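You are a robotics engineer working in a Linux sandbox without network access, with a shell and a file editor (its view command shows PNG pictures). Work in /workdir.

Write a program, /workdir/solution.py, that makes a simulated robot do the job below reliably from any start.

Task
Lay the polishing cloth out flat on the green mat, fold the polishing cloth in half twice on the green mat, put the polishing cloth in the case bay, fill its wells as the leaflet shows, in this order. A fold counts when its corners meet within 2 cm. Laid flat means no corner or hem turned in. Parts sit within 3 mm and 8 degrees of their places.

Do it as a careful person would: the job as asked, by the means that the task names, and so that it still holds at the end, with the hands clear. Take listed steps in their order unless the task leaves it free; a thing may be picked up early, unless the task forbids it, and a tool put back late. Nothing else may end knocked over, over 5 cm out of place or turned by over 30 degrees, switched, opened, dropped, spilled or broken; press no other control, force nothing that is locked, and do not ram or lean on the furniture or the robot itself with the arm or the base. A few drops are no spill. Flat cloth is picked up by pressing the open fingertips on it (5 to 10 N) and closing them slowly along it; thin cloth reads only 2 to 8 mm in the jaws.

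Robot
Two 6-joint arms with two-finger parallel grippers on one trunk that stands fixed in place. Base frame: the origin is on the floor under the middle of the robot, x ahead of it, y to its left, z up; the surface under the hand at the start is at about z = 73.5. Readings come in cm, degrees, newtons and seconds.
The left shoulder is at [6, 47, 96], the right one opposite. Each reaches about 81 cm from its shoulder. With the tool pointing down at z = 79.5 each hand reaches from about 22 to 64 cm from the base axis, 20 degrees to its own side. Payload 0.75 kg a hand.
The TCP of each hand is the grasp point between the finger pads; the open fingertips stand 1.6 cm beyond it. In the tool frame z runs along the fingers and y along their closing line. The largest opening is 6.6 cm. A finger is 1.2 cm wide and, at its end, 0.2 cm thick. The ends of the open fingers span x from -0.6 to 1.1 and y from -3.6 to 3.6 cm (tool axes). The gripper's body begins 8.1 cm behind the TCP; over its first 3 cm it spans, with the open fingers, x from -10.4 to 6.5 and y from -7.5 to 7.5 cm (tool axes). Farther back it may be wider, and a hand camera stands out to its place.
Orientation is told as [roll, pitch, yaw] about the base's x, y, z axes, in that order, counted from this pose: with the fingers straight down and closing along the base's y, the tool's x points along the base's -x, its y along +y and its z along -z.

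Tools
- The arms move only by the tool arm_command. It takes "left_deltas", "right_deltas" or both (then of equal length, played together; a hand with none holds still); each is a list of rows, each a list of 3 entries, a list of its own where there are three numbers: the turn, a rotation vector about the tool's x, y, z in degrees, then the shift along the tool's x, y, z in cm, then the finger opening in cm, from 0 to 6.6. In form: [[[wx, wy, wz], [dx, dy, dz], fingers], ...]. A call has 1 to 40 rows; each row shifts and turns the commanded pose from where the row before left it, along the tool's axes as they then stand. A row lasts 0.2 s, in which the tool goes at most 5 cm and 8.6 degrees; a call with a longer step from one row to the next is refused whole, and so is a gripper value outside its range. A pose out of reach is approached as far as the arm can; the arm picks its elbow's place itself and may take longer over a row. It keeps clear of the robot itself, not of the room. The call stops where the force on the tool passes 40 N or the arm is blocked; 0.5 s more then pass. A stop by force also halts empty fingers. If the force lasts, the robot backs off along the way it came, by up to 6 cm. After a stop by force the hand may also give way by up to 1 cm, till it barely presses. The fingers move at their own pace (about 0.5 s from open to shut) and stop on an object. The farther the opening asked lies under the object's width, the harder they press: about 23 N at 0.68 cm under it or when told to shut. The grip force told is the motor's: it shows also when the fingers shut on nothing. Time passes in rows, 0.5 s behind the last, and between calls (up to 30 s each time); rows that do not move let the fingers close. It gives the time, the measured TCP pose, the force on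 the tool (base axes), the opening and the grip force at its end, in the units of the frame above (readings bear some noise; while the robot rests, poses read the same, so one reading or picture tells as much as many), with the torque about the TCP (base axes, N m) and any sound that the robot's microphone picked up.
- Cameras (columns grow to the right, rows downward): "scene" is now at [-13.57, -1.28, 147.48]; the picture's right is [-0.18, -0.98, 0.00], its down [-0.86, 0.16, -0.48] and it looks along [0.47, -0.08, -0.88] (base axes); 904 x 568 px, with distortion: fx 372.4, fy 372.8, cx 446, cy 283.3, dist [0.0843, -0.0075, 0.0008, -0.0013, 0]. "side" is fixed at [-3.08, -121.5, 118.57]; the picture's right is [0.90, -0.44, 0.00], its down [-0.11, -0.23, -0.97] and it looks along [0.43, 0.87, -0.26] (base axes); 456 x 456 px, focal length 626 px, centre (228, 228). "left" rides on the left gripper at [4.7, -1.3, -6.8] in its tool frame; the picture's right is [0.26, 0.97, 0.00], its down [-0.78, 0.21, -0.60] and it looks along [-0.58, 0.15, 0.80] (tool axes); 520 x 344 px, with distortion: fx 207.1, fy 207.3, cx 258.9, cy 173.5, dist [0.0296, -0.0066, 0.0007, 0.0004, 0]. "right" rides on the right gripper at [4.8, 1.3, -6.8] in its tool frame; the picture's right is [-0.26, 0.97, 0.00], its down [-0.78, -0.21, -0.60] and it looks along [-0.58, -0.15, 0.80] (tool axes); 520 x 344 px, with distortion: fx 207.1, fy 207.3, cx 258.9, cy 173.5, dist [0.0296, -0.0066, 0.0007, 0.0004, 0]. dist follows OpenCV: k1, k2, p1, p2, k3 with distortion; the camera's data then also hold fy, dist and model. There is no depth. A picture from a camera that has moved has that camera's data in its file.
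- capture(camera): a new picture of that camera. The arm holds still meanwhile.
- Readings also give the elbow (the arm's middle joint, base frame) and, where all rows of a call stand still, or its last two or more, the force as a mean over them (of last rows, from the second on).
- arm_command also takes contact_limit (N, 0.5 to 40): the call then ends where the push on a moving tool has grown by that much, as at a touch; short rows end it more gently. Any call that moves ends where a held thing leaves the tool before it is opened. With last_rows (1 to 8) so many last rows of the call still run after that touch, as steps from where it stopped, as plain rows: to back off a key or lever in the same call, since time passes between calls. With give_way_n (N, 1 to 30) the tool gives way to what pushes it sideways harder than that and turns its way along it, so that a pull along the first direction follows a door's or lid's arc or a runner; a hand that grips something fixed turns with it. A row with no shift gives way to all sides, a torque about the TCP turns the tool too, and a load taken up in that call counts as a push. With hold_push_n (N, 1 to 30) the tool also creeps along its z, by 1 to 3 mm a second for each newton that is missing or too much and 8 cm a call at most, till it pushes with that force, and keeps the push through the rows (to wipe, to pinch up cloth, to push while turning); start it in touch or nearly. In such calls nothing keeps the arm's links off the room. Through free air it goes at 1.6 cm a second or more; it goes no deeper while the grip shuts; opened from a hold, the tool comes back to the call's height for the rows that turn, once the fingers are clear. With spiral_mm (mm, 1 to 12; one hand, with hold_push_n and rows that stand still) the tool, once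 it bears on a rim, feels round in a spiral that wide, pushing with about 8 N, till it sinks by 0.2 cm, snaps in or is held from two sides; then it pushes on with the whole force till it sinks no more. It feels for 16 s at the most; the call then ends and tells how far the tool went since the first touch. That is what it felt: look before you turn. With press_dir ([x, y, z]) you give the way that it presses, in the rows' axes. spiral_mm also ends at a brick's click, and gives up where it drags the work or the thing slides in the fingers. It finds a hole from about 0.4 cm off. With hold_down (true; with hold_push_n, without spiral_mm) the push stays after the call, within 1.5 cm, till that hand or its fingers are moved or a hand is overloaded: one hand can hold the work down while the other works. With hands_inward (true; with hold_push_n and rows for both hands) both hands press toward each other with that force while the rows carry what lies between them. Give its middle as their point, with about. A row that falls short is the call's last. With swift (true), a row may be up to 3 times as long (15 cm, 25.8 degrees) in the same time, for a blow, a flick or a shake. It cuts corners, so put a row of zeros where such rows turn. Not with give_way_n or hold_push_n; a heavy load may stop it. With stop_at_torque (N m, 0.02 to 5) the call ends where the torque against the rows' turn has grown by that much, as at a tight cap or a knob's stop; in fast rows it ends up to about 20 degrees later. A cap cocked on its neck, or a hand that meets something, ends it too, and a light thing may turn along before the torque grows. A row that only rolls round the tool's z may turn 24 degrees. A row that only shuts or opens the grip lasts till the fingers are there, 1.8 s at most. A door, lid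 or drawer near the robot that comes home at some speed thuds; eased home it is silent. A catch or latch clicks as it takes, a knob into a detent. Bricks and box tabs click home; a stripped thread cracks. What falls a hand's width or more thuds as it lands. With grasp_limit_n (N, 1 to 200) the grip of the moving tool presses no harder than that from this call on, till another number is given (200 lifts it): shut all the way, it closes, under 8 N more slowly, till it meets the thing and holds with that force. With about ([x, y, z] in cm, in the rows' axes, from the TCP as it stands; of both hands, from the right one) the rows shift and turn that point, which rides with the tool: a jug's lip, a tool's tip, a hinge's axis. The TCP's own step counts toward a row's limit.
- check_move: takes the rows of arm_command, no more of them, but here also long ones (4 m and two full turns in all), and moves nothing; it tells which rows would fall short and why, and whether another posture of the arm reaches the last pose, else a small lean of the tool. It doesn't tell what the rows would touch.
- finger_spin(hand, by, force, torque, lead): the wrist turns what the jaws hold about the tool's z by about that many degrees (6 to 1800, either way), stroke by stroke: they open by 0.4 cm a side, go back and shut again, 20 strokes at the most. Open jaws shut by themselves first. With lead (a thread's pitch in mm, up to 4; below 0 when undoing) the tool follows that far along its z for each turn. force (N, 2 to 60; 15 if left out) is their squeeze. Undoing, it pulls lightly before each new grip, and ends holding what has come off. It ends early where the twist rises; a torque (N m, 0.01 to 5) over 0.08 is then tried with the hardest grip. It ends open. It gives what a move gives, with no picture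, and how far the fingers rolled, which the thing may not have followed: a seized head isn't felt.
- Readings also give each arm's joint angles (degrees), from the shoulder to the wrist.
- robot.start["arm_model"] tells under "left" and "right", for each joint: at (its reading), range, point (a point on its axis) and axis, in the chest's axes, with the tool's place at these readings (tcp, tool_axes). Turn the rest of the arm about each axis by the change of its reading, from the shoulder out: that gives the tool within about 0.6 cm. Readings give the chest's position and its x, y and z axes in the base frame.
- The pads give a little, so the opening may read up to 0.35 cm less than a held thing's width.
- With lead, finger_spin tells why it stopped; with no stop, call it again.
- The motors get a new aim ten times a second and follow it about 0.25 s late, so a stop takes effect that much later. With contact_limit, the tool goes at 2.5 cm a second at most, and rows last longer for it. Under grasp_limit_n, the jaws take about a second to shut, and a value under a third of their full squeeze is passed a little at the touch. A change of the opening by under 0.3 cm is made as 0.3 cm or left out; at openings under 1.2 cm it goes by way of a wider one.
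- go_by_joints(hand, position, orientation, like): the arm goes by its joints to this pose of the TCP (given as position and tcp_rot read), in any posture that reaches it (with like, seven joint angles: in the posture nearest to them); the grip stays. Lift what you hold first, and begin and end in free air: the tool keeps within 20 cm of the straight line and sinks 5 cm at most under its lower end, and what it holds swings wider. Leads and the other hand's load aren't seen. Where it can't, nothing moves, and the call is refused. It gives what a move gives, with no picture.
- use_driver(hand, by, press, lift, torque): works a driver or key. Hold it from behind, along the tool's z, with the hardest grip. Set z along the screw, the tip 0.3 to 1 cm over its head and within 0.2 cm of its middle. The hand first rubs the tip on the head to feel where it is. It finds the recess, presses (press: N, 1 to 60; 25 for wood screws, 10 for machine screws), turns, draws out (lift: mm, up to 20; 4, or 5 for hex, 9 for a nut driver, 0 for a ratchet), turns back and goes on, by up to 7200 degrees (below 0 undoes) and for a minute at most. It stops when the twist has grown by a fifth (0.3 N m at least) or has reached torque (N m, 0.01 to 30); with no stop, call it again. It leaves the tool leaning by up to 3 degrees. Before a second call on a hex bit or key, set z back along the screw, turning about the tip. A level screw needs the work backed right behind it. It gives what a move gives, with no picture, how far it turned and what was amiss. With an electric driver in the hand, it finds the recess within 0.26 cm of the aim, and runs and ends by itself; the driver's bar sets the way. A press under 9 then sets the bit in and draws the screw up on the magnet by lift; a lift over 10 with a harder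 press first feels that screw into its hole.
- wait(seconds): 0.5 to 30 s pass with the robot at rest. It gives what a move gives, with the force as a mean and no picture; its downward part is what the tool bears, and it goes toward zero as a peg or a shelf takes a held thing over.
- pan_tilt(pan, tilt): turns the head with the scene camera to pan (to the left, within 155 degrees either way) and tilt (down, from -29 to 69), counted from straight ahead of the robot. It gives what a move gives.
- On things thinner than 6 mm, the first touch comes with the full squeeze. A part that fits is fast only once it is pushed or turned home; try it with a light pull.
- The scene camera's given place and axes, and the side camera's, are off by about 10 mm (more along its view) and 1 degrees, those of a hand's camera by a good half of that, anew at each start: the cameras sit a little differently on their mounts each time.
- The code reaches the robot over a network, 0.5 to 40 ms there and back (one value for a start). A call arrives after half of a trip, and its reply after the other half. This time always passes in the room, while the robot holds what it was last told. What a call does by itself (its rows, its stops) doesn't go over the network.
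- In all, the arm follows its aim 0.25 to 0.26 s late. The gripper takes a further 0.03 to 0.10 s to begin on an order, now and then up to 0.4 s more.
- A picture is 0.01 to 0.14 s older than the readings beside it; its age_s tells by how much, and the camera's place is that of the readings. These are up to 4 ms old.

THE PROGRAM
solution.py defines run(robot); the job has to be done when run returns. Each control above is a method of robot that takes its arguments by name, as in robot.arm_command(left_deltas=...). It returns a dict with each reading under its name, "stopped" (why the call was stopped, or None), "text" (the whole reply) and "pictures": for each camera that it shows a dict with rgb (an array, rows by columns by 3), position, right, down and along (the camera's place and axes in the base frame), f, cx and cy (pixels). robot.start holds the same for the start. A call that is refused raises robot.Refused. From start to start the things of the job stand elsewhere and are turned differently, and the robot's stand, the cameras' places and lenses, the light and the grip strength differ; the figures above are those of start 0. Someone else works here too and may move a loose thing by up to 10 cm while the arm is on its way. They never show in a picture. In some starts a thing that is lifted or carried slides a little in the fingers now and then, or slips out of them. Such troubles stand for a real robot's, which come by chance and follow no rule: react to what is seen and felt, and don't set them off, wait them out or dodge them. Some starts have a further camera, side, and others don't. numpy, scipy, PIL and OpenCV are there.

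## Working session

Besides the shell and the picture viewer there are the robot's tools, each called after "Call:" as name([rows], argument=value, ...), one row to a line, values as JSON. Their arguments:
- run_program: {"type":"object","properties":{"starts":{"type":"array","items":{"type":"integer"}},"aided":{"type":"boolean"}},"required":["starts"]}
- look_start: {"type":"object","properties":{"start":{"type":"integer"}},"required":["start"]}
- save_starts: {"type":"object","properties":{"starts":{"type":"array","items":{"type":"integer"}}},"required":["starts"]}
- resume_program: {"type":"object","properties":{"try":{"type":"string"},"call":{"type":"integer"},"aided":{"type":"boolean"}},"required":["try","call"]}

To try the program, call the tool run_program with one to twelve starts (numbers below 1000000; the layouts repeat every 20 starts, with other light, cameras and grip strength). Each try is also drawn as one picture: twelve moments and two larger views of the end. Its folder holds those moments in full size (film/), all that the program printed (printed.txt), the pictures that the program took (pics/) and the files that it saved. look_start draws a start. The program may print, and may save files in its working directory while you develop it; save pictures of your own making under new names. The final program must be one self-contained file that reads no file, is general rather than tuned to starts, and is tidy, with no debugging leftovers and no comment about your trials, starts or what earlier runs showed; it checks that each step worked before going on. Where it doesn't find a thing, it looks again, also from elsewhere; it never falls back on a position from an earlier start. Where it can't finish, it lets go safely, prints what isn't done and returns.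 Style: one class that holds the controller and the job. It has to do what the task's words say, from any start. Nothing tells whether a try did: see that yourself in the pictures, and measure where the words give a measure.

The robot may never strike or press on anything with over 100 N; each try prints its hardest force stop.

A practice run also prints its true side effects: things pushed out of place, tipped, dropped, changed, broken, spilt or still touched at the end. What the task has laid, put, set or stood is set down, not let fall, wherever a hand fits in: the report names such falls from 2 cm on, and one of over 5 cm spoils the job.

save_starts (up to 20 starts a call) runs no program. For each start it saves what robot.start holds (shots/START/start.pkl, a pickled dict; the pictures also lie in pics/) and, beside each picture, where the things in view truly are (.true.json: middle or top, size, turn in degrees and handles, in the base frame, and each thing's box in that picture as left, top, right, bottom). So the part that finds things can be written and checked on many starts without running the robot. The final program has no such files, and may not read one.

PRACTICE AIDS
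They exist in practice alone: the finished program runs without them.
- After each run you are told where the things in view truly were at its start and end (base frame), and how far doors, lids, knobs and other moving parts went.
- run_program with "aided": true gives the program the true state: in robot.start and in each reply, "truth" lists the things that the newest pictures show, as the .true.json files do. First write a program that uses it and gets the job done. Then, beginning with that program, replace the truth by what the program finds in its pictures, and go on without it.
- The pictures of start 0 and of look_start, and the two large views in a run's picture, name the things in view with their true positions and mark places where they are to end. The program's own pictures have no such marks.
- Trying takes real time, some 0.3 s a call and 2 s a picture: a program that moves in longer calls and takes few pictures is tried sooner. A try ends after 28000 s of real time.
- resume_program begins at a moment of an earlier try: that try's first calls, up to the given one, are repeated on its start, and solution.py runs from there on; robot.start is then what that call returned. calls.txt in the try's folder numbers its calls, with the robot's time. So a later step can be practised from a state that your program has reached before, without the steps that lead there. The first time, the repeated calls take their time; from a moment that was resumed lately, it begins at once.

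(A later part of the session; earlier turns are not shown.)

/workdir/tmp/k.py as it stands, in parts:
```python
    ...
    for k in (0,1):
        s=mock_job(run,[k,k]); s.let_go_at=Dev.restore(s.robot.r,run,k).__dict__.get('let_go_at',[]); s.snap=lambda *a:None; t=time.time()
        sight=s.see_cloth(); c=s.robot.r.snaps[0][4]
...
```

```bash
cd /workdir; cat src/60_parts_sight.py src/70_parts.py
```

```text
    # ------------------------------------------ seeing the case and the parts

    def colour_maps(self, camera):
        """For each colour of the parts and the case, how much each pixel has it; judged against the table's wood."""
        rgb = cv2.GaussianBlur(camera["rgb"], (0, 0), 0.6)
        red, blue = self.chroma(rgb)
        light = np.log(rgb[..., 1] + 4)
        wood = (abs(red - 0.08) < 0.08) & (abs(blue + 0.23) < 0.09) & (light > 4.4)
        for values, usual in ((red, 0.08), (blue, -0.23), (light, 5.0)):
            values -= np.median(values[wood]) if wood.sum() > 500 else usual
        lit, neutral = above(light, -2.2, 0.4), above(0.27, abs(red), 0.1)
        maps = {"red": above(red + blue, 0.4, 0.3) * above(red, 0.2, 0.15),
                "green": above(-red - blue, 0.35, 0.3) * above(0.15, blue, 0.1) * above(-red, 0.2, 0.15),
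                "blue": above(blue - red, 0.6, 0.3) * above(blue, 0.2, 0.1),
                "yellow": above(-blue, 0.3, 0.3) * above(0.25, abs(red), 0.1) * above(light, -0.9, 0.3),
                "brown": above(red - blue, 0.09, 0.1) * above(-light, 0.2, 0.25) * above(0.3, abs(red), 0.1),
                "cool": above(blue - red, 0.15, 0.15) * above(blue, 0.08, 0.08) * lit,
                "dark": above(-light, 0.7, 0.5) * neutral * above(blue, -0.2, 0.1)}
        maps["slate"] = np.maximum(maps["cool"] * neutral, maps["dark"])
        maps["grey"] = maps["cool"] * neutral * above(light, -0.4, 0.3)
        maps["plain"] = np.ones_like(light)
        if camera["name"] in HANDS:
            maps["plain"] -= self.behind_fingers(camera)
        return {colour: (values * maps["plain"]).astype(np.float32) for colour, values in maps.items()}

    def likeness(self, camera, maps, name, feet, axes):
        """How well a part with these feet and axes fits the picture: about 1 where it is, 0 elsewhere."""
        bands = [band for band in PARTS[name]["bands"] if band[3]]
        view = unit(camera["at"] - feet - axes * bands[-1][1] / 2)
        end_on = (view * axes).sum(-1)
        near = unit(view - axes * end_on[:, None] + 1e-6)
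        frame = np.stack([near, np.cross(axes, near), axes * np.ones_like(near)], 1)
        side_on = np.sqrt(1 - end_on ** 2)
        total, weights = 0, 0

        def seen(colour, points):
            pixels = self.project(camera, feet[:, None] + np.array(points, float) @ frame)
            return self.sample(maps[colour], pixels).mean(1), self.sample(maps["plain"], pixels).mean(1)

        def ring(radius, z, angles):
            return [toward(angle) * radius + UP * z for angle in angles]

        for low, high, radius, colour in bands:
            heights = low + (high - low) * vec(0.2, 0.5, 0.8)
            patches = [([p for z in heights for p in ring(radius, z, (-55, -15, 15, 55))],
                        [p for z in heights for p in ring(radius + 0.35, z, (-90, 90))], (high - low) * side_on)]
            if high == bands[-1][1]:
                patches.append((ring(radius - 0.2, high, range(0, 360, 30)) + ring(radius / 2, high, range(0, 360, 90)),
                                ring(radius + 0.35, high, range(90, 271, 20)), 1.6 * radius * np.maximum(end_on, 0)))
            if low == 0:
                patches.append((ring(radius, 0.25, (-45, -15, 15, 45)), ring(radius + 0.4, -0.1, (-45, -15, 15, 45)), 0.6))
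            for inside, outside, size in patches:
                (match, shown), (spill, _) = seen(colour, inside), seen(colour, outside)
                weight = size * (2 if high == bands[-1][1] else 1)
                total, weights = total + weight * (match - spill * shown), weights + weight * (0.3 + 0.7 * shown)
        return total / weights

    def search_part(self, camera, maps, name, feet, axis=UP):
        """The likeliest of these feet, refined, and its likeness."""
        for step in (0.25, 0.06, None):
            scores = self.likeness(camera, maps, name, feet, axis)
            foot = feet[scores > scores.max() - 0.01].mean(0) if step is None else feet[scores.argmax()]
            if step:
                feet = foot + grid(5 * step, 5 * step, step)
        return foot, scores.max()

    def in_case(self, x, y, z=CASE_Z):
        return at_height(self.case + self.case_axes @ vec(x, y, 0), z)

    def search_case(self, camera, maps, centres, yaws):
        """The likeliest of these places of the case by its grey block of wells: (likeness, centre, yaw)."""
        wells = np.array([part["well"] for part in PARTS.values()])
        block = vec(0, -9.8, 0) + grid(9.45, 4.65, 1.55)
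        block = block[(norm(block[:, None, :2] - wells[:, :2]) - wells[:, 2]).min(1) > 0.35]
        around = vec(0, -9.8, 0) + grid(10.8, 6, 1.2)
        around = around[(around[:, 0] > 10.5) | (abs(around[:, 1] + 9.8) > 5.5)]
        holes = np.array([vec(x, y, 0) + toward(angle) * radius / 2 for x, y, radius in wells for angle in (0, 120, 240)])
        options = []
        for yaw in yaws:
            grey = [self.sample(maps["grey"], self.project(camera, centres[:, None] + points @ turn(UP * yaw).T)).mean(1)
                    for points in (block, around, holes)]
            scores = grey[0] - 0.7 * grey[1] - 0.5 * grey[2]
            options.append((scores.max(), centres[scores > scores.max() - 0.005].mean(0), yaw))
        return max(options, key=lambda option: option[0])

    def case_edges(self, camera, focus=None):
        """The rims of the empty wells and of their block; the well of the part named as focus counts most."""
        def grey(colours):
            red, blue = self.chroma(colours)
            return (abs(red) < 0.16) & (blue > -0.1) & (blue < 0.25) & (colours[..., 1] > 50)

        def hole(inside, outside):
            return 1.0 * (grey(outside) & (outside[..., 1] > 1.2 * inside[..., 1]) & (abs(self.chroma(inside)[0]) < 0.25))

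        def near_side(inside, outside):
            return 1.0 * (grey(inside) & grey(outside) & (inside[..., 1] > 1.12 * outside[..., 1] + 4))

        def far_side(inside, outside):
            return 1.0 * (grey(inside) & (inside[..., 1] > 80) & ((inside[..., 1] > 1.2 * outside[..., 1])
                          | (self.chroma(inside)[1] - self.chroma(outside)[1] > 0.12)))

        def rim(inside, outside):
            return 1.0 * ((outside[..., 1] > 1.5 * inside[..., 1]) & (self.chroma(outside)[1] < -0.1))

        edges = []
        for name in (name for name in PARTS if name not in self.seated):
            x, y, radius = PARTS[name]["well"]
            out = np.array([toward(angle) for angle in range(0, 360, 3 if name == focus else 12)])
            edges.append((self.in_case(x, y, FLOOR_Z + WELL_DEPTH) + out * radius, np.cross(UP, out), out, hole))
        for start, end, count in (((10, -15), (10, -4.6), 14), ((10, -4.6), (-10, -4.6), 22), ((-10, -4.6), (-10, -15), 14),
                                  ((-10, -15), (10, -15), 22), ((10, -4.6), (10, 15), 14)):
            strength, z = (rim, CASE_Z + 0.2) if end[1] > 0 else (far_side, CASE_Z)
            start, end = self.in_case(*start, z), self.in_case(*end, z)
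            if (camera["at"] - start) @ unit(np.cross(end - start, UP)) > 1:
                strength = near_side
            along = np.tile(end - start, (count, 1))
            edges.append((start + along * np.linspace(0.04, 0.96, count)[:, None], along, np.cross(along, UP), strength))
        return edges

    def covered(self, camera, places):
        """The pixels that the fingers and the parts at {name: (foot, axis)} cover."""
        covered = self.behind_fingers(camera) if camera["name"] in HANDS else np.zeros(camera["rgb"].shape[:2], np.uint8)
        for name, (foot, axis) in places.items():
            across = unit(np.cross(axis, vec(1, 0.1, 0.2)))
            ring = np.array([turn(axis * angle) @ across for angle in range(0, 360, 30)])
            for low, high, radius, _ in PARTS[name]["bands"]:
                points = np.concatenate([foot + axis * z + ring * (radius + 0.08) for z in (low, high)])
                if name in self.seated:
                    points[:, 2] = np.maximum(points[:, 2], CASE_Z)
                if ((points - camera["at"]) @ camera["axes"][:, 2]).min() > 1:
                    pixels = np.clip(self.project(camera, points), -999, 1999).astype(np.int32)
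                    cv2.fillConvexPoly(covered, cv2.convexHull(pixels), 1)
        return covered

    def seat(self, name):
        """Where a part's foot stands in its well."""
        return self.in_case(*PARTS[name]["well"][:2], FLOOR_Z)

    def seats(self):
        return {name: (self.seat(name), UP) for name in self.seated}

    def fit_to_case(self, camera, widths, spread, held=None):
        """The change that puts the camera right by the case's edges, and how many points on them show."""
        places = self.seats()
        if held:
            point, axes = self.pose_behind(camera)
            places[held] = (point + axes @ self.held[0], axes @ self.held[1])
        plain = 1 - self.covered(camera, places)
        change, seen = self.fit_camera(dict(camera, rgb=camera["rgb"] * plain[..., None]),
                                       self.case_edges(camera, held), widths, spread)
        return change, seen.sum()

    def find_case(self, camera, maps, centres, yaws):
        """Look for the case at these places; False if it does not show."""
        likeness, centre, yaw = self.search_case(camera, maps, centres, yaws)
        if likeness < 0.3:
            return False
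        self.case, self.case_axes = centre, turn(UP * yaw)
        change, seen = self.fit_to_case(camera, (5, 3, 2), vec(3, 3, 0, 0, 0, 3))
        if seen >= 30:
            back = turn(-UP * change[5])
            self.case = at_height(camera["at"] + back @ (centre - camera["at"] - change[:3]), CASE_Z)
            self.case_axes = back @ self.case_axes
        self.trace("case %.2f seen %d %s yaw %.1f" % (likeness, seen, self.case - self.mat, rotvec(self.case_axes)[2]), [])
        return True

    def survey(self):
        """Find the case and the parts that stand on the table; False if the case does not show."""
        self.park()
        camera = self.look("scene")
        maps = self.colour_maps(camera)
        if not self.find_case(camera, maps, self.on_mat(5, -38, CASE_Z) + grid(14, 16, 0.8), range(-40, 41, 5)):
            return False
        feet = self.on_mat(-2, -34, TABLE_Z) + grid(22, 32, 0.5)
        feet = feet[(np.abs((feet - self.case) @ self.case_axes)[:, :2] > vec(10.5, 15.5)).any(1)]
        self.places = self.seats()
        for name in (name for name in PARTS if name not in self.seated):
            plain = 1 - self.covered(camera, self.places)
            foot, likeness = self.search_part(camera, {colour: m * plain for colour, m in maps.items()}, name, feet)
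            self.trace("%s %.2f %s" % (name, likeness, foot - self.mat), [])
            if likeness > 0.4:
                self.places[name] = (foot, UP)
        return True

    def fit_held(self, camera, name):
        """Find how the part sits between the fingers, from the edges of its rings; False if they do not show."""
        view = dict(camera, at=self.mount["right"][0], axes=self.mount["right"][1])
        rgb = cv2.GaussianBlur(camera["rgb"], (0, 0), 1)
        level = cv2.GaussianBlur(rgb, (0, 0), 5).mean(-1, keepdims=True) + 12
        gx, gy = (cv2.Sobel(rgb, -1, *order, scale=1 / 8) / level for order in ((1, 0), (0, 1)))
        slopes = np.stack([(gy * gy).mean(-1), -2 * (gx * gy).mean(-1), (gx * gx).mean(-1)], -1)
        foot, axis = self.held
        near = unit(np.cross(axis, np.cross(view["at"] - foot, axis)))
        frame = np.stack([near, np.cross(axis, near), axis])
        arcs = [(z, radius, angle) for z, radius, half in PARTS[name]["rings"]
                for angle in np.linspace(-half, half, 20)]
        weights = np.array([2.0 if z == 0 or half == 180 else 1 for z, _, half in PARTS[name]["rings"]]).repeat(20)
        points = foot + np.array([toward(angle) * radius + UP * z for z, radius, angle in arcs]) @ frame
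        along = np.array([toward(angle + 90) for _, _, angle in arcs]) @ frame
        u, v = unit(self.project(view, points + along * 1e-2) - self.project(view, points)).T
        change = np.zeros(4)
        for halves, counts in (((1.2, 0, 1.6, 24), (25, 1, 17, 17)), ((0.15, 0.1, 0.3, 3), (7, 5, 7, 7)),
                               ((0.05, 0.04, 0.1, 1), (5, 5, 5, 5))):
            steps = np.meshgrid(*(np.linspace(-half, half, count) for half, count in zip(halves, counts)))
            changes = change + np.stack(steps, -1).reshape(-1, 4)
            moved = points @ turn(changes[:, 3:] * vec(0, -1, 0)) + changes[:, None, :3]
            pixels = self.project(view, moved)
            slope = np.sqrt(np.abs((self.sample(slopes, pixels) * np.stack([u * u, u * v, v * v], -1)).sum(-1)))
            slope[:, :20] *= above(pixels[:, 30, 1] - pixels[:, 10, 1], 4, 2)[:, None]  # the ring over it may hide the foot
            scores = slope / (slope + 0.05) @ weights / weights.sum()
            best = (scores - 0.02 * np.minimum(norm(changes / vec(0.5, 0.2, 0.5, 2.5)), 8)).argmax()
            change = changes[best]
        self.trace("held %.2f change %s" % (scores[best], change), [])
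        if scores[best] > 0.42:
            tilt = turn(vec(0, change[3], 0))
            self.held = (tilt @ foot + change[:3], tilt @ axis)
        return scores[best] > 0.42

    def place_by_case(self):
        """Look at the case with the right hand to learn that arm's error there; False if it does not show."""
        for x, y, z in ((-13, -8, 90), (-15, -3, 93), (-11, -13, 88)):
            point = self.in_case(x, y, z)
            axes = self.leaning("right", point, 0)
            if axes is not None:
                self.approach({"right": (point, axes)}, None)
                if self.look_at_case((18, 9, 4, 2), (1, 1, 0.6, 1.5, 1.5, 2)):
                    return True
        return False

    def look_at_case(self, widths, spread, held=None):
        """Learn the right arm's error anew from the case in its hand's picture; False if too little of it shows."""
        camera = self.look("right")
        if held:
            self.fit_held(camera, held)
        change, seen = self.fit_to_case(camera, widths, vec(*spread), held)
        self.trace("case seen %d change %s" % (seen, change), [])
        self.last_camera = self.moved(camera, change)
        if seen >= 25:
            self.note_arm_error("right", camera["read"], self.pose_behind(self.moved(camera, change)))
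        return seen >= 25

    # ------------------------------------------------------ filling the wells

    @staticmethod
    def tips_on(name, foot, axes):
        """Where the fingertips are when a tool with these axes holds a part that stands at foot."""
        return foot + UP * (PARTS[name]["grip"] + 0.8 * -axes[2, 2]) + axes[:, 2] * 0.8

    @staticmethod
    def width_of(name):
        return 2 * max(radius for _, _, radius, _ in PARTS[name]["bands"])

    def grasp_axes(self, name, foot, lean, spare):
        """The tool's axes, with this lean, that hold the part at foot best clear of the others; or None."""
        options = []
        for change in range(-100, 101, 10):
            axes = tool_axes(self.bearing("right", foot) + change, lean)
            tips = self.tips_on(name, foot, axes)
            if all(self.reaches("right", tips + UP * z, axes) for z in (-1, 4)):
                room = self.clearance(tips, axes, self.width_of(name) + spare, [name])
                options.append((min(room, spare / 2) - abs(change) / 100, axes))
        return max(options, key=lambda option: option[0])[1] if options else None

    def part_from_hand(self, name, reach):
        """Place a part anew by the right hand's picture; False if it is not within reach of where it was."""
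        camera = self.look("right")
        foot, likeness = self.search_part(camera, self.colour_maps(camera), name,
                                          self.places[name][0] + grid(reach, reach, 0.3))
        self.trace("%s seen %.2f moved %s" % (name, likeness, foot - self.places[name][0]), [])
        if likeness > 0.4:
            self.places[name] = (foot, UP)
        return likeness > 0.4

    def take_part(self, name):
        """Grip a standing part with the lean that its well needs, and lift it; False if it is not held."""
        hand, part = "right", PARTS[name]
        lean = next((lean for lean in range(0, 46, 3) if self.grasp_axes(name, self.seat(name) + UP, lean, 1) is not None), None)
        axes = None if lean is None else self.grasp_axes(name, self.places[name][0], lean, 2)
        if axes is None:
            return False
        over = part["bands"][-1][1] - part["grip"] + 1.6
        opening = self.width_of(name) + 2

        def tips(height):
            return self.tips_on(name, self.places[name][0], axes) + UP * height

        self.approach({hand: (at_height(tips(0), TRAVEL_Z - 2), axes)}, OPEN)
        if not self.part_from_hand(name, 4):
            return False
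        self.move(hand, tips(over + 0.8), axes, opening)
        self.steer({hand: (tips(over), axes)})
        if not self.part_from_hand(name, 1.5):
            return False
        for height in np.r_[np.arange(over - 0.5, 0.3, -1.1), 0.2, 0]:
            self.steer({hand: (tips(height), axes)})
        self.trace("at part, off %s" % (self.pose(hand)[0] - tips(0)), [hand])
        self.grip({hand: [0, 0, 0]})
        point, turned = self.pose(hand)
        foot, upright = turned.T @ (self.places[name][0] - point), turned.T @ UP
        upright = unit(upright * vec(1, 0, 1))
        self.held = (foot * vec(1, 0, 1), upright)
        self.move(hand, at_height(self.aim(hand)[0], TRAVEL_Z - 3 + part["grip"]), step=2.5)
        self.trace("lifted", [hand])
        del self.places[name]
        self.lean = lean
        return self.holds_part(name)

    def holds_part(self, name):
        if self.reading["right_opening"] < self.width_of(name) * 0.6:
            self.held = None
        return self.held is not None

    def held_place(self):
        point, axes = self.pose("right")
        return point + axes @ self.held[0], axes @ self.held[1]

    def holding_pose(self, foot, axes):
        """The hand's pose, near these axes, that holds the part upright with its foot there."""
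        axis = axes @ self.held[1]
        axes = turn(unit(np.cross(axis, UP)) * np.degrees(np.arccos(np.clip(axis[2], -1, 1)))) @ axes
        return foot - axes @ self.held[0], axes

    def hold_over(self, seat, heights, axes):
        for height in heights:
            self.steer({"right": self.holding_pose(seat + UP * (WELL_DEPTH + height), axes)})

    def lower_into(self, seat):
        """Lower the held part into its well till it meets something; gives how high over its seat it then is.

        The joints stick and slip under small corrections but repeat a whole stroke well, so the stroke
        is rehearsed over the well till it ends at its middle, and only then carried through.
        """
        hand, mark = "right", seat + UP * (WELL_DEPTH + 0.55)
        end, axes = self.aim(hand)
        end = end + mark - self.held_place()[0]
        out = self.bearing(hand, seat)
        aside = UP * 2.4 - toward(out) * 0.9 + toward(out + 90) * 1.1

        def stroke(depth):
            self.play(self.route([{hand: (point, axes, None)} for point in
                                  (end + UP * 2, end + aside, end + aside, end + UP * 1.6, end - UP * depth)], 0.55))

        log = []
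        for count in range(6):
            stroke(0)
            miss = self.held_place()[0] - mark
            log.append("%s F%.0f" % (miss.round(2), self.reading["right_ft_force"][2]))
            end = end - miss * (1 if count < 2 else 0.6)
            if norm(miss[:2]) < 0.08 and count:
                break
        free, end = self.reading[hand + "_ft_force"][2], end - toward(out) * 0.14  # the wrist trails outward
        stroke(1.1)
        for count in range(11):
            miss, push = self.held_place()[0] - seat, self.reading[hand + "_ft_force"][2] - free
            log.append("%s F%.0f" % (miss.round(2), self.reading["right_ft_force"][2]))
            on_rim = miss[2] > WELL_DEPTH - 0.45
            if count > 4 if on_rim else push > 7:
                break
            shift = UP * np.clip((push - 4) / 12, -0.3, 0.3) - unit(at_height(miss, 0)) * 0.25 if on_rim else -UP * 0.4
            self.move(hand, self.aim(hand)[0] + shift)
        self.trace("lowered " + " ".join(log), [])
        return self.held_place()[0][2] - seat[2]

    def insert_part(self, name):
        """Stand the held part in its well and let go; False if it is lost or does not go in."""
        hand = "right"
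        for attempt in range(6):
            seat = self.seat(name)
            axes = self.grasp_axes(name, seat + UP, self.lean, 1.2)
            if attempt % 3 == 0:
                point = at_height(self.holding_pose(seat, axes)[0], TRAVEL_Z - 3 + PARTS[name]["grip"]) - toward(yaw_of(axes)) * 2
                self.approach({hand: (point, self.leaning(hand, point, yaw_of(axes), self.lean))}, 0)
                if not self.holds_part(name):
                    return False
                self.look_at_case((16, 8, 3, 2), (1, 1, 0.5, 1.2, 1.2, 1.5), name)
                self.debug(name, "high")
            self.move(hand, *self.holding_pose(seat + UP * (WELL_DEPTH + 6), axes), step=2)
            self.hold_over(seat, (5, 4.5), axes)
            self.look_at_case((7, 3, 2), (0.5, 0.5, 0.15, 0.3, 0.3, 0.7), name)
            self.hold_over(seat, (3.3, 2.4), axes)
            self.look_at_case((3, 2), (0.2, 0.2, 0, 0, 0, 0.3), name)
            self.debug(name, "low")
            if not self.holds_part(name):
                return False
            if self.lower_into(seat) < 0.8:
                break
        else:
            return False
        self.release_part()
        return True

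    def release_part(self):
        hand = "right"
        self.grip({hand: [self.reading[hand + "_opening"] + 1.3] * 2})
        self.held = None
        start, turned = self.pose(hand)
        for height in (0.5, 1.5, 3, 5):
            self.steer({hand: (start + UP * height, turned)})
        self.move(hand, self.aim(hand)[0] + UP * 4)
```

```bash
cd /workdir; cat mock.py tmp/exp_v2.py tmp/ed.py lg2.sh vw.py; cat solution.py; nproc
```

```text
"""Smoke-test robot: ideal arms, pictures made from saved scene snapshots. usage: Mock(run, state, [snap indices]); job = mock_job(...)"""
import pickle,os,numpy as np,cv2
import dev
from dev import *
from builtins import print
class Refused(Exception): pass
class Mock:
    Refused=Refused
    def __init__(s,run,snaps,job):
        s.snaps=[pickle.load(open(f'/workdir/runs/{run}/snap_{k:02d}.pkl','rb')) for k in snaps]; s.i=0; s.job=job
        s.start=pickle.load(open('/workdir/shots/0/start.pkl','rb')); s.cmd={h:job.read_tcp(h) for h in HANDS}; s.op={h:OPEN for h in HANDS}; s.t=0; s.n=0
        s.hand={h:job.camera_of(s.start['pictures'][h]) for h in HANDS}; s.held={h:0.2 for h in HANDS}
    def read(s):
        s.n+=1; r={'clock':round(s.t,1),'stopped':None,'text':'','pictures':{}}
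        if s.n>4000: raise RuntimeError('endless')
        for h in HANDS:
            p,R=s.cmd[h]; tip=s.job.true_pose(h,p+R@TIP,R)[0]; d=max(0,MAT_Z+0.1-tip[2]); p=p+UP*d
            o=HANDS[h=='left']; gap=s.cmd[h][0]-s.cmd[o][0]
            if s.op[h]==0==s.op[o] and norm(gap)>28: p=p-unit(gap)*(norm(gap)-28)/2
            r[h+'_position']=p.tolist(); r[h+'_tcp_rot']=rpy(R).tolist(); r[h+'_ft_force']=[0,0,round(12*d,1)]; r[h+'_opening']=max(s.op[h],s.held[h]); r[h+'_grip_force']=0; r[h+'_joint angles']=[0]*7
        return r
    def arm_command(s,**k):
        for h in HANDS:
            rows=k.get(h+'_deltas',[]); assert len(rows)<=40
            for w,d,o in rows:
                assert norm(np.array(d))<=5.001 and norm(np.array(w))<=8.6 and 0<=o<=6.6,(w,d,o)
                p,R=s.cmd[h]; s.cmd[h]=(p+R@d,R@turn(w))
                if s.op[h]==0 and o>0 and (h=='right' or s.op['right']>0): s.i=min(s.i+1,len(s.snaps)-1)
                s.op[h]=o
        s.t+=1; return s.read()
    def check_move(s,**k): return dict(s.read(),text='all rows reach')
    def pan_tilt(s,**k): return s.read()
    def wait(s,**k): return s.read()
    def capture(s,camera):
        tag,cam,mat,_,c,t=s.snaps[s.i]; J=s.job
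        if camera=='scene': k=dict(cam); k=dict(k,at=k['at']-J.head_error[:3],axes=turn(-J.head_error[3:])@k['axes']); rgb=cam['rgb']
        elif camera=='side': raise Refused()
        else:
            r=s.read(); p=np.array(r[camera+'_position']); R=s.cmd[camera][1]; tip=p+R@TIP; k=dict(s.hand[camera],name=camera)
            true=J.mounted(k,J.true_pose(camera,tip,R)); y,x=np.mgrid[:344,:520]
            P=J.on_plane(true,np.c_[x.ravel(),y.ravel()],73.8); rgb=J.sample(cam['rgb'].astype(np.float32),J.project(cam,P).reshape(344,520,2))
            o,A=J.told_mount[camera]; k=dict(k,at=tip+R@o,axes=R@A)
        L=k['lens']; r=s.read(); r['truth']=[t,{'name':'green mat','top':J.mat.tolist()}] if t else []
        if t and c is not None: r['truth'][0]=dict(t,own_corners=c.tolist())
        r['pictures']={camera:dict(rgb=rgb/J.gains[camera],position=k['at'],right=k['axes'][:,0],down=k['axes'][:,1],along=k['axes'][:,2],f=L[0,0],fy=L[1,1],cx=L[0,2],cy=L[1,2],dist=k['dist'])}
        return r
def mock_job(run,snaps):
    class R: start=pickle.load(open('/workdir/shots/0/start.pkl','rb')); Refused=Refused
    fresh=Dev(R); s=Dev.restore(R,run,snaps[0]); s.__dict__=dict(fresh.__dict__,**s.__dict__); s.let_go_at=[]; s.k=0
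    s.robot=Spy(Mock(run,snaps,s)); s.setup=lambda:None
    os.makedirs('/workdir/tmp/mock',exist_ok=True); os.chdir('/workdir/tmp/mock'); os.system('rm -f /workdir/tmp/mock/*'); return s
if __name__=='__main__':
    import sys
    run,snaps=sys.argv[1],[int(k) for k in sys.argv[2].split(',')]
    s=mock_job(run,snaps); ns={}; exec(open('/workdir/solution.py').read(),ns); ns['Dev']=lambda robot:s; ns['run'](None)
    log=open('log.txt').read(); print(s.robot.n,'calls;',len(log.splitlines()),'lines'); print(log[log.index('Traceback'):][-900:] if 'Traceback' in log else 'no traceback')
import sys; sys.path.insert(0,'/workdir')
from dev import *
from dev import print
import traceback
class X(Dev):
    def draw_out(self, sight):
        goal = self.drawing_goal(); hand='left'
        corner = min(sight["corners"], key=lambda c: min(self.corner_doubt(c), 4) / 2 + c["tip"] @ vec(1, 0.8, 0) / 3)
        if not self.VIRTUAL:
            if self.take_corners({hand: corner}): self.drag(hand)
            return
        point, axes = self.corner_spot(hand, corner, 2.6)
        self.approach({hand: (point + UP * 4.5, axes)}, OPEN)
        corner = self.corner_from_hand(hand, corner) or corner
        point, axes = self.corner_spot(hand, corner, 2.6)
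        self.approach({hand: (point + UP * 4, axes)}, 2.6)
        self.touch_down({hand: (point, axes)}); self.trace('down',[hand])
        back = heading(point - goal)
        self.slide({hand: goal + toward(back) * 1.5}, np.clip(wrap(back - 15 - corner["yaw"]), -60, 60))
    def hem_to_take(self, sight):
        right = min(sight["corners"], key=lambda c: norm(c["tip"] - self.drawing_goal()))
        def cost(c):
            hem = c["tip"] - right["tip"]
            line = right["tip"] + hem * np.linspace(0.1, 0.9, 9)[:, None]
            astray = norm(line[:, None] - sight["outline"]).min(1).max()
            ahead = np.cross(hem, sight["outline"].mean(0) - right["tip"])[2] < 0
            return min(self.corner_doubt(c), 4) + astray / 2 + abs(norm(hem) - 28.5) / 3 + 6 * ahead
        left = min(sight["corners"], key=cost)
        return cost(left), {"left": left, "right": right}, -1
    def take_corners(self, corners, inset=1.1):
        if len(corners) < 2 or not self.EDGE: return super().take_corners(corners, inset)
        corners = dict(corners)
        along = unit(at_height(corners["left"]["tip"] - corners["right"]["tip"], 0))
        def spot(h, more):
            c = corners[h]; hem = c["yaw"] - SIDE[h] * c["angle"] / -2
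            inward = hem - SIDE[h] * 90
            return self.corner_spot(h, {"tip": c["tip"] + toward(hem) * (1.3 + more), "yaw": inward}, 0.6 + more / 2, 90), inward
        for more in (0, 0.4, 0.8):
            spots = {h: spot(h, more)[0] for h in corners if not self.holds_cloth(h)}
            if None in spots.values(): return False
            self.approach({h: (point + UP * 4.5, axes) for h, (point, axes) in spots.items()}, OPEN)
            for h in spots:
                corners[h] = self.corner_from_hand(h, corners[h]) or corners[h]
                spots[h], inward = spot(h, more)
                if spots[h] is None: return False
                self.grip_turn[h] = yaw_of(spots[h][1]) - (inward + SIDE[h] * 45)
            self.approach({h: (point + UP * 4, axes) for h, (point, axes) in spots.items()}, 3 + 2 * more)
            self.pinch(spots)
            if all(self.holds_cloth(h) for h in corners): return True
        return False
    def laying_path(self, span, way=-1):
        y, height = self.laying_line() + max(0, span - CLOTH) / 2, CLOTH + 2.5
        brink = self.mat[0] - 28
        for end in self.mat[0] + 10 - np.arange(0, 15, 0.5):
            path = [self.hem_stations(x, y, z, span, -1, lean) for x, z, lean in (
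                (self.mat[0] - 14, height, 25), (brink, height, 10), (brink, 20, 0), (brink + 12, 10, 0), (end - 9, 3, 0), (end - 2, 1, 0), (end, 0.5, 0))]
            if self.ways_along(path[-1:] * 2):
                return path if self.ways_along(path, 1) else None
    def lay_out(self, corners, way):
        way=-1
        path = self.take_corners(corners) and self.laying_path(CLOTH - 1, way)
        if not path:
            print('NOTE nopath'); return
        x, y, _ = (path[0]["left"][0] + path[0]["right"][0]) / 2
        lifted = {h: (point + UP * 4, yaw, lean) for h, (point, yaw, lean) in zip(HANDS, map(self.station, HANDS))}
        gap = min(self.hand_gap() - 0.5, 25.5)
        if not (self.carry([lifted, self.hem_stations(x, y, CLOTH - 7, min(gap, 24), way, 25)], 3.5)
                and self.carry([self.hem_stations(x, y, CLOTH + 3, gap, way, 25)], 1.4)):
            return
        span = self.draw_taut(lambda span: self.hem_stations(x, y, CLOTH + 3, span, way, 25), gap + 1, 44, 3.1)
        self.trace("hang %.1f way %d" % (span, way), HANDS)
        if not all(self.holds_cloth(h) for h in HANDS):
            return
        path = self.laying_path(span + 0.8, way)
        if path and self.carry(path[:3], 3):
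            self.carry(path[3:], 2.2)
        self.trace("laid", HANDS)
        if all(self.holds_cloth(h) and self.pose(h)[0][2] < MAT_Z + 3 for h in HANDS):
            self.let_go(*HANDS,opening=3.6)
    def sliding_axes(self, hand, start, end):
        far = max(start, end, key=lambda p: norm(p - self.shoulder[hand])); out = self.bearing(hand, far)
        for change in sorted(range(-90, 91, 15), key=abs):
            for lean in range(0, 47 - abs(change) // 3, 2):
                axes = turn(toward(out - 90) * lean) @ tool_axes(out + change)
                if self.reaches(hand, far - UP * 1.2, axes, 1.5):
                    if min(self.clearance(p, axes, 0) for p in (start, end)) > 0.8: return axes
                    break
    def pull_corners(self, sight):
        corners = {h: self.box_corner(sight, 45 * SIDE[h]) for h in HANDS}
        near = {h: self.box_corner(sight, 135 * SIDE[h])["tip"] for h in HANDS}
        across = unit(at_height(near["left"] - near["right"], 0)); ahead = np.cross(across, UP)
        rest = max(0.5, self.mat[0] - 17.7 - min(p[0] for p in near.values()))
        middle = (near["left"] + near["right"]) / 2 + ahead * (29.6 + rest)
        goals = {h: middle + across * SIDE[h] * 15.2 for h in HANDS}
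        def plan(h):
            for inset in np.arange(2.2, 9, 0.5):
                off = toward(corners[h]["yaw"]) * inset
                start, end = at_height(corners[h]["tip"] + off, MAT_Z), at_height(goals[h] - unit(ahead + across * SIDE[h]) * inset, MAT_Z)
                axes = self.sliding_axes(h, start, end)
                if axes is not None:
                    return start + UP * (0.1 + 0.49 * np.sin(np.radians(lean_of(axes)))), axes, end
        plans = {h: plan(h) for h in HANDS}
        if None in plans.values(): print('NOTE noplan'); return
        self.approach({h: (p + UP * 6, a) for h, (p, a, _) in plans.items()}, OPEN)
        for h in HANDS:
            seen = self.corner_from_hand(h, corners[h])
            print('corner',h,(corners[h]['tip']-self.mat).round(1),seen and ((seen['tip']-self.mat).round(1),round(seen['yaw']),round(seen['angle'])),'goal',(goals[h]-self.mat).round(1))
            corners[h] = seen or corners[h]; plans[h] = plan(h) or plans[h]
        self.approach({h: (p + UP * 4.5, a) for h, (p, a, _) in plans.items()}, 0)
        self.touch_down({h: plans[h][:2] for h in HANDS}); self.trace('down',HANDS)
        self.slide({h: plans[h][2] for h in HANDS})
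    def strip_spots(self, hem, fold):
        across = heading(hem - fold); options=[]
        def poses(hand, point, yaws, leans):
            for yaw, penalty in yaws:
                for lean in leans:
                    spot = at_height(point, MAT_Z + 0.1 + 0.49 * np.sin(np.radians(lean))), tool_axes(yaw, lean)
                    if self.reaches(hand, spot[0] - UP * 1.2, spot[1], 1.7) and self.clearance(*spot, 4.8) > 0.6:
                        yield penalty + lean / 4, spot
        if self.HEM_EDGE:
            lefts = poses("left", hem - toward(across) * 1.0, [(across - 90 + k, abs(k) / 2) for k in (0, 10, 20)], (0, 10, 20, 30, 40))
            rights = list(poses("right", fold + toward(across) * 1.0, [(across + 90 - k, abs(k) / 3) for k in (0, 15, 30)], (10, 20, 30, 36, 42)))
        else:
            lefts = poses("left", hem, [(across - k, k / 2) for k in (0, 10, 20)], (0, 6, 12, 18, 24))
            rights = list(poses("right", fold + toward(across) * 1.6, [(across + k, k / 6) for k in (0, 15, 30, 45, 60)], (24, 30, 36, 42)))
        for a, left in lefts:
            for b, right in rights:
                apart = self.hands_apart(left, right)
                options.append((a + b + 12 * max(0, 3 - apart), apart, {"left": left, "right": right}))
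        best = min(options, key=lambda o: o[0], default=None)
        if best: self.last_apart = (round(best[1], 1), {h: (round(yaw_of(p[1])), round(lean_of(p[1]))) for h, p in best[2].items()})
        return best and best[2]
    def take_strip(self, sight):
        hem, fold = ((self.box_corner(sight, way)["tip"] + self.box_corner(sight, -way)["tip"]) / 2 for way in (45, 135))
        across = unit(hem - fold)
        spots = self.strip_spots(hem, fold)
        if spots is None: return False
        print('apart', self.last_apart)
        def hover(left, right, opening=4.6):
            return {h: (place, spots[h][1], opening) for h, place in (("left", left), ("right", right))}
        self.approach({h: place[:2] for h, place in hover(hem + UP * 12, fold + UP * 12 - across * 4).items()}, OPEN)
        hem = self.edge_near(self.look_placed("left"), hem, across)
        fold = self.edge_near(self.look_placed("right"), fold, across)
        if hem is None or fold is None: return False
        c=self.corners(); far=c[np.argsort(c[:,0])]; print('hem',(hem-self.mat).round(1),'fold',(fold-self.mat).round(1),'true',(c-self.mat).round(1).tolist())
        if not self.HEM_EDGE:
            self.play(self.route([hover(hem + UP * 4.5 - across * 1.8, fold + UP * 8 - across * 7)], 3))
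            point = spots["left"][0] + across * ((hem - spots["left"][0]) @ across - 1.8)
            self.touch_down({"left": (point, spots["left"][1])})
            self.slide({"left": self.pose("left")[0] - across * 2})
        self.play(self.route([hover(hem + UP * 4, fold + UP * 4), {"left": (None, None, None)}], 3))
        was = hem
        hem, fold = self.edge_near(self.look("left"), hem, across), self.edge_near(self.look("right"), fold, across)
        spots = None if hem is None or fold is None else self.strip_spots(hem - across * 0.2 * (not self.HEM_EDGE), fold)
        if spots is None: return False
        print('retreat %.1f' % ((was - hem) @ across), self.last_apart)
        if self.HEM_EDGE: self.grip({h: [3.4] for h in HANDS})
        self.across = heading(across)
        return self.pinch(spots)
    def fold_again(self, sight):
        if not self.take_strip(sight): return False
        held = {h: self.aim(h) for h in HANDS}; middle = at_height(held["left"][0] + held["right"][0], 2 * MAT_Z) / 2
        def poses(centre, across, z):
            rotation = turn(UP * (across - self.across))
            return {h: (at_height(centre + rotation @ (point - middle), MAT_Z + z), rotation @ axes, None) for h, (point, axes) in held.items()}
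        def path(end, across):
            return [poses(middle, self.across, 8), poses(middle, self.across, 16)] + [poses(end + toward(across + 90) * back, across, z) for back, z in ((13, 17), (19, 15.5), (11, 8.3), (5, 3.5), (0, 1.3))]
        def cost(place):
            end, across = place
            square = np.array([end + toward(across) * side + toward(across + 90) * back for side in (-8, 8) for back in (-0.5, 15.2)])
            ways = path(end, across)
            if np.abs((square - self.mat) @ self.mat_axes)[:, :2].max() > MAT / 2 - 0.2 or not all(self.reaches(h, *way[h][:2], 1) for way in ways for h in HANDS): return np.inf
            room = min(self.clearance(*way[h][:2], 3) for way in ways[-2:] for h in HANDS)
            return abs(across) / 10 - (end - self.mat) @ vec(0.6, 0.2, 0) + 40 * max(0, 1 - room)
        places = [(self.on_mat(x, y), across) for x in np.arange(-10, 1, 1.5) for y in range(-15, 3) for across in (0, 15, 30, 45)]
        end, across = min(places, key=cost)
        self.trace("square at %s %d cost %.0f" % (end - self.mat, across, cost((end, across))), [])
        ways = path(end, across)
        if not self.play(self.route(ways[:2], 1.5)): return False
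        c=truth(self); print('R hung z',(c[:,2]-MAT_Z).round(1),'x',(c[:,0]-middle[0]).round(1),[self.reading[h+'_opening'] for h in HANDS]); view(self,'scene','hung',middle+UP*8,16)
        if not (self.play(self.route(ways[2:3], 2)) and self.play(self.route(ways[3:], 3))): return False
        self.trace("laid", HANDS)
        self.let_go(*HANDS, opening=2)
        return True
def run(robot):
    s=Dev(robot); s.__class__=X
    try:
        s.setup(); s.survey(); v=START//20; s.VIRTUAL=v%2; s.EDGE=v//2%2; s.HEM_EDGE=v//4%2
        print('R variant virtual',s.VIRTUAL,'edge',s.EDGE,'hem_edge',s.HEM_EDGE)
        em=s.edge_middle; s.edge_middle=lambda c,m,i,a=0:em(c,m,i,0.8)
        s.draw_out(s.see_cloth()); s.put_down(); sight=s.see_cloth()
        s.lay_out(*s.hem_to_take(sight)[1:]); s.put_down(); sight=s.see_cloth(); report(s,'lay',sight)
        if sight['area']>700:
            for i in range(2):
                s.pull_corners(sight); sight=s.see_cloth(); report(s,'pull',sight)
                if sight['area']>848: break
            if s.fold_once(sight):
                sight=s.see_cloth(); c=s.corners(); d=np.sort(norm(c[:,None]-c[None]),1)[:,1]; print('R fold1',d,'x',(c[:,0]-s.mat[0]).round(1),'w %.1f'%sight['sides'][0],'#%d'%(s.k-1))
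                ok=s.fold_again(sight); s.put_down(); s.see_cloth(); print('R',ok); spread(s)
    except Exception: print(traceback.format_exc())
    finally: s.held=None; s.look_away()
def sub(p,a,b,n=1):
    p={'H':'src/00_head.py','A':'src/10_arms.py','C':'src/20_cams.py','CS':'src/30_cloth_sight.py','CH':'src/40_cloth_hand.py','FL':'src/45_flat.py','FO':'src/50_fold.py','S':'src/60_parts_sight.py','P':'src/70_parts.py','J':'src/90_job.py'}.get(p,p)
    t=open(p).read(); assert t.count(a)==n,(p,a,t.count(a)); open(p,'w').write(t.replace(a,b))
def put(p,name,text):
    """Replace the method name (with its decorator) by text."""
    import re
    p={'H':'src/00_head.py','A':'src/10_arms.py','C':'src/20_cams.py','CS':'src/30_cloth_sight.py','CH':'src/40_cloth_hand.py','FL':'src/45_flat.py','FO':'src/50_fold.py','S':'src/60_parts_sight.py','P':'src/70_parts.py','J':'src/90_job.py'}.get(p,p)
    t=open(p).read(); m=re.search(r'(    @staticmethod\n)?    def %s\(.*?(?=\n\n    (?:def |@|# -)|\Z)'%name,t,re.S); assert m,name
    new=t[:m.start()]+text.strip('\n')+t[m.end():] if text.strip() else t[:m.start()].rstrip('\n')+t[m.end():]
    open(p,'w').write(new.rstrip('\n')+'\n')
#!/bin/bash
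cat runs/$1*/log.txt | grep -v '^    area' | sed 's/ F \[[^]]*\]//g; s/ gf [0-9.]*//g; s/ t=[0-9.]*//; s/  */ /g' | cut -c1-${2:-200}
# python3 vw.py cols RUN... : close-ups and mat-centred top views (all but the first) in one sheet
import sys,glob,cv2,numpy as np
cols=int(sys.argv[1]); ims=[]; S=220
for r in sys.argv[2:]:
    r,*k=r.split(':')
    for d in sorted(glob.glob(f'runs/{r}*')):
        tops=sorted(glob.glob(d+'/top_*.png')); cus=sorted(glob.glob(d+'/cu_*.png'))
        if k and k[0]: tops=[tops[int(i)] for i in k[0].split(',') if -len(tops)<=int(i)<len(tops)]
        if len(k)>1: cus=[cus[int(i)] for i in k[1].split(',') if i and int(i)<len(cus)]
        for f in tops:
            im=cv2.resize(cv2.imread(f)[25:375,193:543],(S,S),interpolation=cv2.INTER_AREA); cv2.putText(im,d[5:8]+'/'+d.split('start')[1]+' '+f[-6:-4],(3,14),0,.45,(0,255,255)); ims.append(im)
        ims+=[cv2.resize(cv2.imread(f),(S,S),interpolation=cv2.INTER_AREA) for f in cus]
ims+=[ims[0]*0]*(-len(ims)%cols); cv2.imwrite('tmp/m.png',np.vstack([np.hstack(ims[i:i+cols]) for i in range(0,len(ims),cols)]))
import sys; sys.path.insert(0,'/workdir')
from dev import *
from dev import print
import traceback
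class X(Dev):
    def peek(s,tag):
        if tag in('down','up','hung'): s.shot('left',tag,half=90)
        if tag in('down','up'): s.shot('right',tag,half=90)
        if tag!='down':
            c=truth(s); p=s.pose('left')[0]; d=(c-p)@turn(UP*s.across); print('R',tag,'along',d[:,0].round(1),'out',d[:,1].round(1),'z',d[:,2].round(1),'gap %.1f'%s.hand_gap())
def run(robot):
    s=Dev.restore(robot,{391:'087_start391',240:'088_start240'}[START],5); s.__class__=X; v=variant()
    s.TILT=(0,30)[v]
    try:
        sight=s.see_cloth(); strip_report(s,sight)
        ok=s.fold_again(sight); s.put_down(); s.see_cloth(); print('R',ok); square_report(s,s.across)
    except Exception: print(traceback.format_exc())
    finally: s.held=None; s.look_away()
2
```

```bash
cd /workdir; sed -i "s/s.let_go_at=Dev.restore(s.robot.r,run,k).__dict__.get('let_go_at',\[\])/s.let_go_at=[(p,0.5) if not isinstance(p,tuple) else p for p in Dev.restore(s.robot.r,run,k).__dict__.get('let_go_at',[])]; s.let_go_at=[(np.array(p[0]),0.5) for p in s.let_go_at if np.shape(p[0])==(3,)]/" tmp/k.py; time python3 tmp/k.py 2>&1 | tail -40
```

```text
077_start101 lay 1 l 2(0.4 d0.5) lift False hem None | cost 1.9 way -1 L 3(0.3 d0.4) R 2(0.9 d0.9) y -2.5 far 8.0 t 4.3
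077_start102 lay 2 l 2(0.2 d0.2) lift False hem None | cost 1.7 way -1 L 3(0.6 d0.2) R 2(0.8 d0.9) y -2.5 far 13.0 t 0.5
077_start103 lay 3 l 2(0.6 d1.3) lift False hem None | cost 4.8 way -1 L 3(7.4 d1.3) R 2(1.1 d0.9) y -1.0 far 13.0 t 0.7
077_start104 lay 4 l 2(0.2 d0.9) lift False hem None | none y 2.5 far 13.0 t 0.5
077_start105 lay 5 l 2(0.1 d0.3) lift False hem None | cost 3.4 way -1 L 3(4.5 d0.6) R 2(1.2 d0.9) y -2.5 far 3.5 t 5.8
077_start108 lay 8 l 2(0.3 d0.7) lift False hem None | cost 1.8 way -1 L 3(0.2 d0.2) R 2(0.2 d0.9) y 1.0 far 13.0 t 0.6
079_start101 lay 1 l 2(0.5 d0.4) lift False hem None | cost 2.1 way -1 L 3(0.4 d0.4) R 2(1.4 d0.9) y -2.5 far 8.0 t 4.2
079_start103 lay 3 l 2(0.5 d1.5) lift False hem None | cost 4.5 way -1 L 3(7.2 d1.2) R 2(0.9 d0.9) y -0.5 far 13.0 t 0.7
079_start104 lay 4 l 2(0.2 d0.9) lift False hem None | cost 3.7 way -1 L 3(0.5 d0.2) R 2(0.9 d0.9) y 2.5 far 13.0 t 0.6
079_start105 lay 5 l 2(0.3 d0.5) lift False hem None | cost 3.4 way -1 L 3(4.5 d0.6) R 2(1.1 d0.9) y -2.5 far 4.0 t 6.0
079_start108 lay 8 l 2(0.3 d0.8) lift False hem None | cost 2.1 way -1 L 3(0.2 d0.2) R 2(0.6 d0.9) y 1.0 far 13.0 t 0.6
079_start114 lay 14 l 2(0.4 d0.9) lift False hem None | cost 4.4 way -1 L 3(0.5 d0.4) R 2(0.6 d0.9) y -1.5 far 12.5 t 1.6
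080_start200 lay 0 l 2(0.1 d0.2) lift False hem None | cost 1.7 way -1 L 3(0.2 d0.4) R 2(1.1 d0.9) y 0.0 far 13.0 t 0.6
080_start201 lay 1 l 2(0.4 d0.5) lift False hem None | cost 2.8 way -1 L 3(0.3 d0.6) R 2(1.3 d0.9) y -2.5 far 8.0 t 3.9
080_start202 lay 2 l 2(0.4 d0.2) lift False hem None | cost 1.4 way -1 L 3(0.8 d0.1) R 2(0.4 d0.9) y -2.5 far 13.0 t 0.6
080_start206 lay 6 l 2(0.0 d2.1) lift False hem None | cost 4.5 way -1 L 2(13.5 d0.9) R 0(8.8 d0.9) y -1.0 far 13.0 t 0.7
080_start207 lay 7 l 2(0.4 d0.6) lift False hem 6.3 | cost 3.7 way -1 L 3(0.4 d0.6) R 2(1.6 d0.9) y 2.5 far 13.0 t 0.7
080_start208 lay 8 l 2(0.1 d0.7) lift False hem None | cost 2.0 way -1 L 3(0.2 d0.2) R 2(0.6 d0.9) y 2.0 far 13.0 t 0.6
080_start209 lay 9 l 2(0.7 d0.3) lift False hem None | cost 1.6 way -1 L 3(0.8 d0.3) R 2(0.7 d0.9) y 1.5 far 13.0 t 0.5
080_start211 lay 11 l 2(0.6 d0.3) lift False hem None | cost 2.7 way -1 L 3(0.4 d0.2) R 2(0.2 d0.9) y -1.0 far 11.5 t 2.1
081_start240 lay 0 l 2(0.0 d0.3) lift False hem None | cost 1.7 way -1 L 3(0.3 d0.5) R 2(0.8 d0.9) y 0.0 far 13.0 t 0.5
081_start262 lay 2 l 2(0.2 d0.2) lift False hem None | none y -2.5 far 13.0 t 0.7
081_start286 lay 6 l 2(0.0 d2.1) lift False hem None | none y -1.0 far 13.0 t 0.6
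081_start307 lay 7 l 2(0.8 d0.7) lift False hem 7.6 | cost 3.6 way -1 L 3(0.1 d0.4) R 2(0.1 d0.7) y 2.5 far 13.0 t 0.7
081_start328 lay 8 l 2(0.2 d0.9) lift False hem None | cost 1.9 way -1 L 3(0.5 d0.1) R 2(1.1 d0.9) y 2.5 far 13.0 t 0.6
081_start349 lay 9 l 2(0.1 d0.5) lift False hem None | none y 2.5 far 13.0 t 0.6
081_start370 lay 10 l 2(0.1 d0.5) lift False hem None | cost 3.7 way -1 L 3(0.3 d0.6) R 2(0.6 d0.9) y 0.0 far 13.0 t 0.7
081_start391 lay 11 l 2(0.2 d0.3) lift False hem None | cost 3.7 way -1 L 3(0.3 d0.1) R 2(0.5 d2.0) y -2.5 far 11.5 t 2.0
real	1m2.233s
user	0m59.187s
sys	0m1.013s
```

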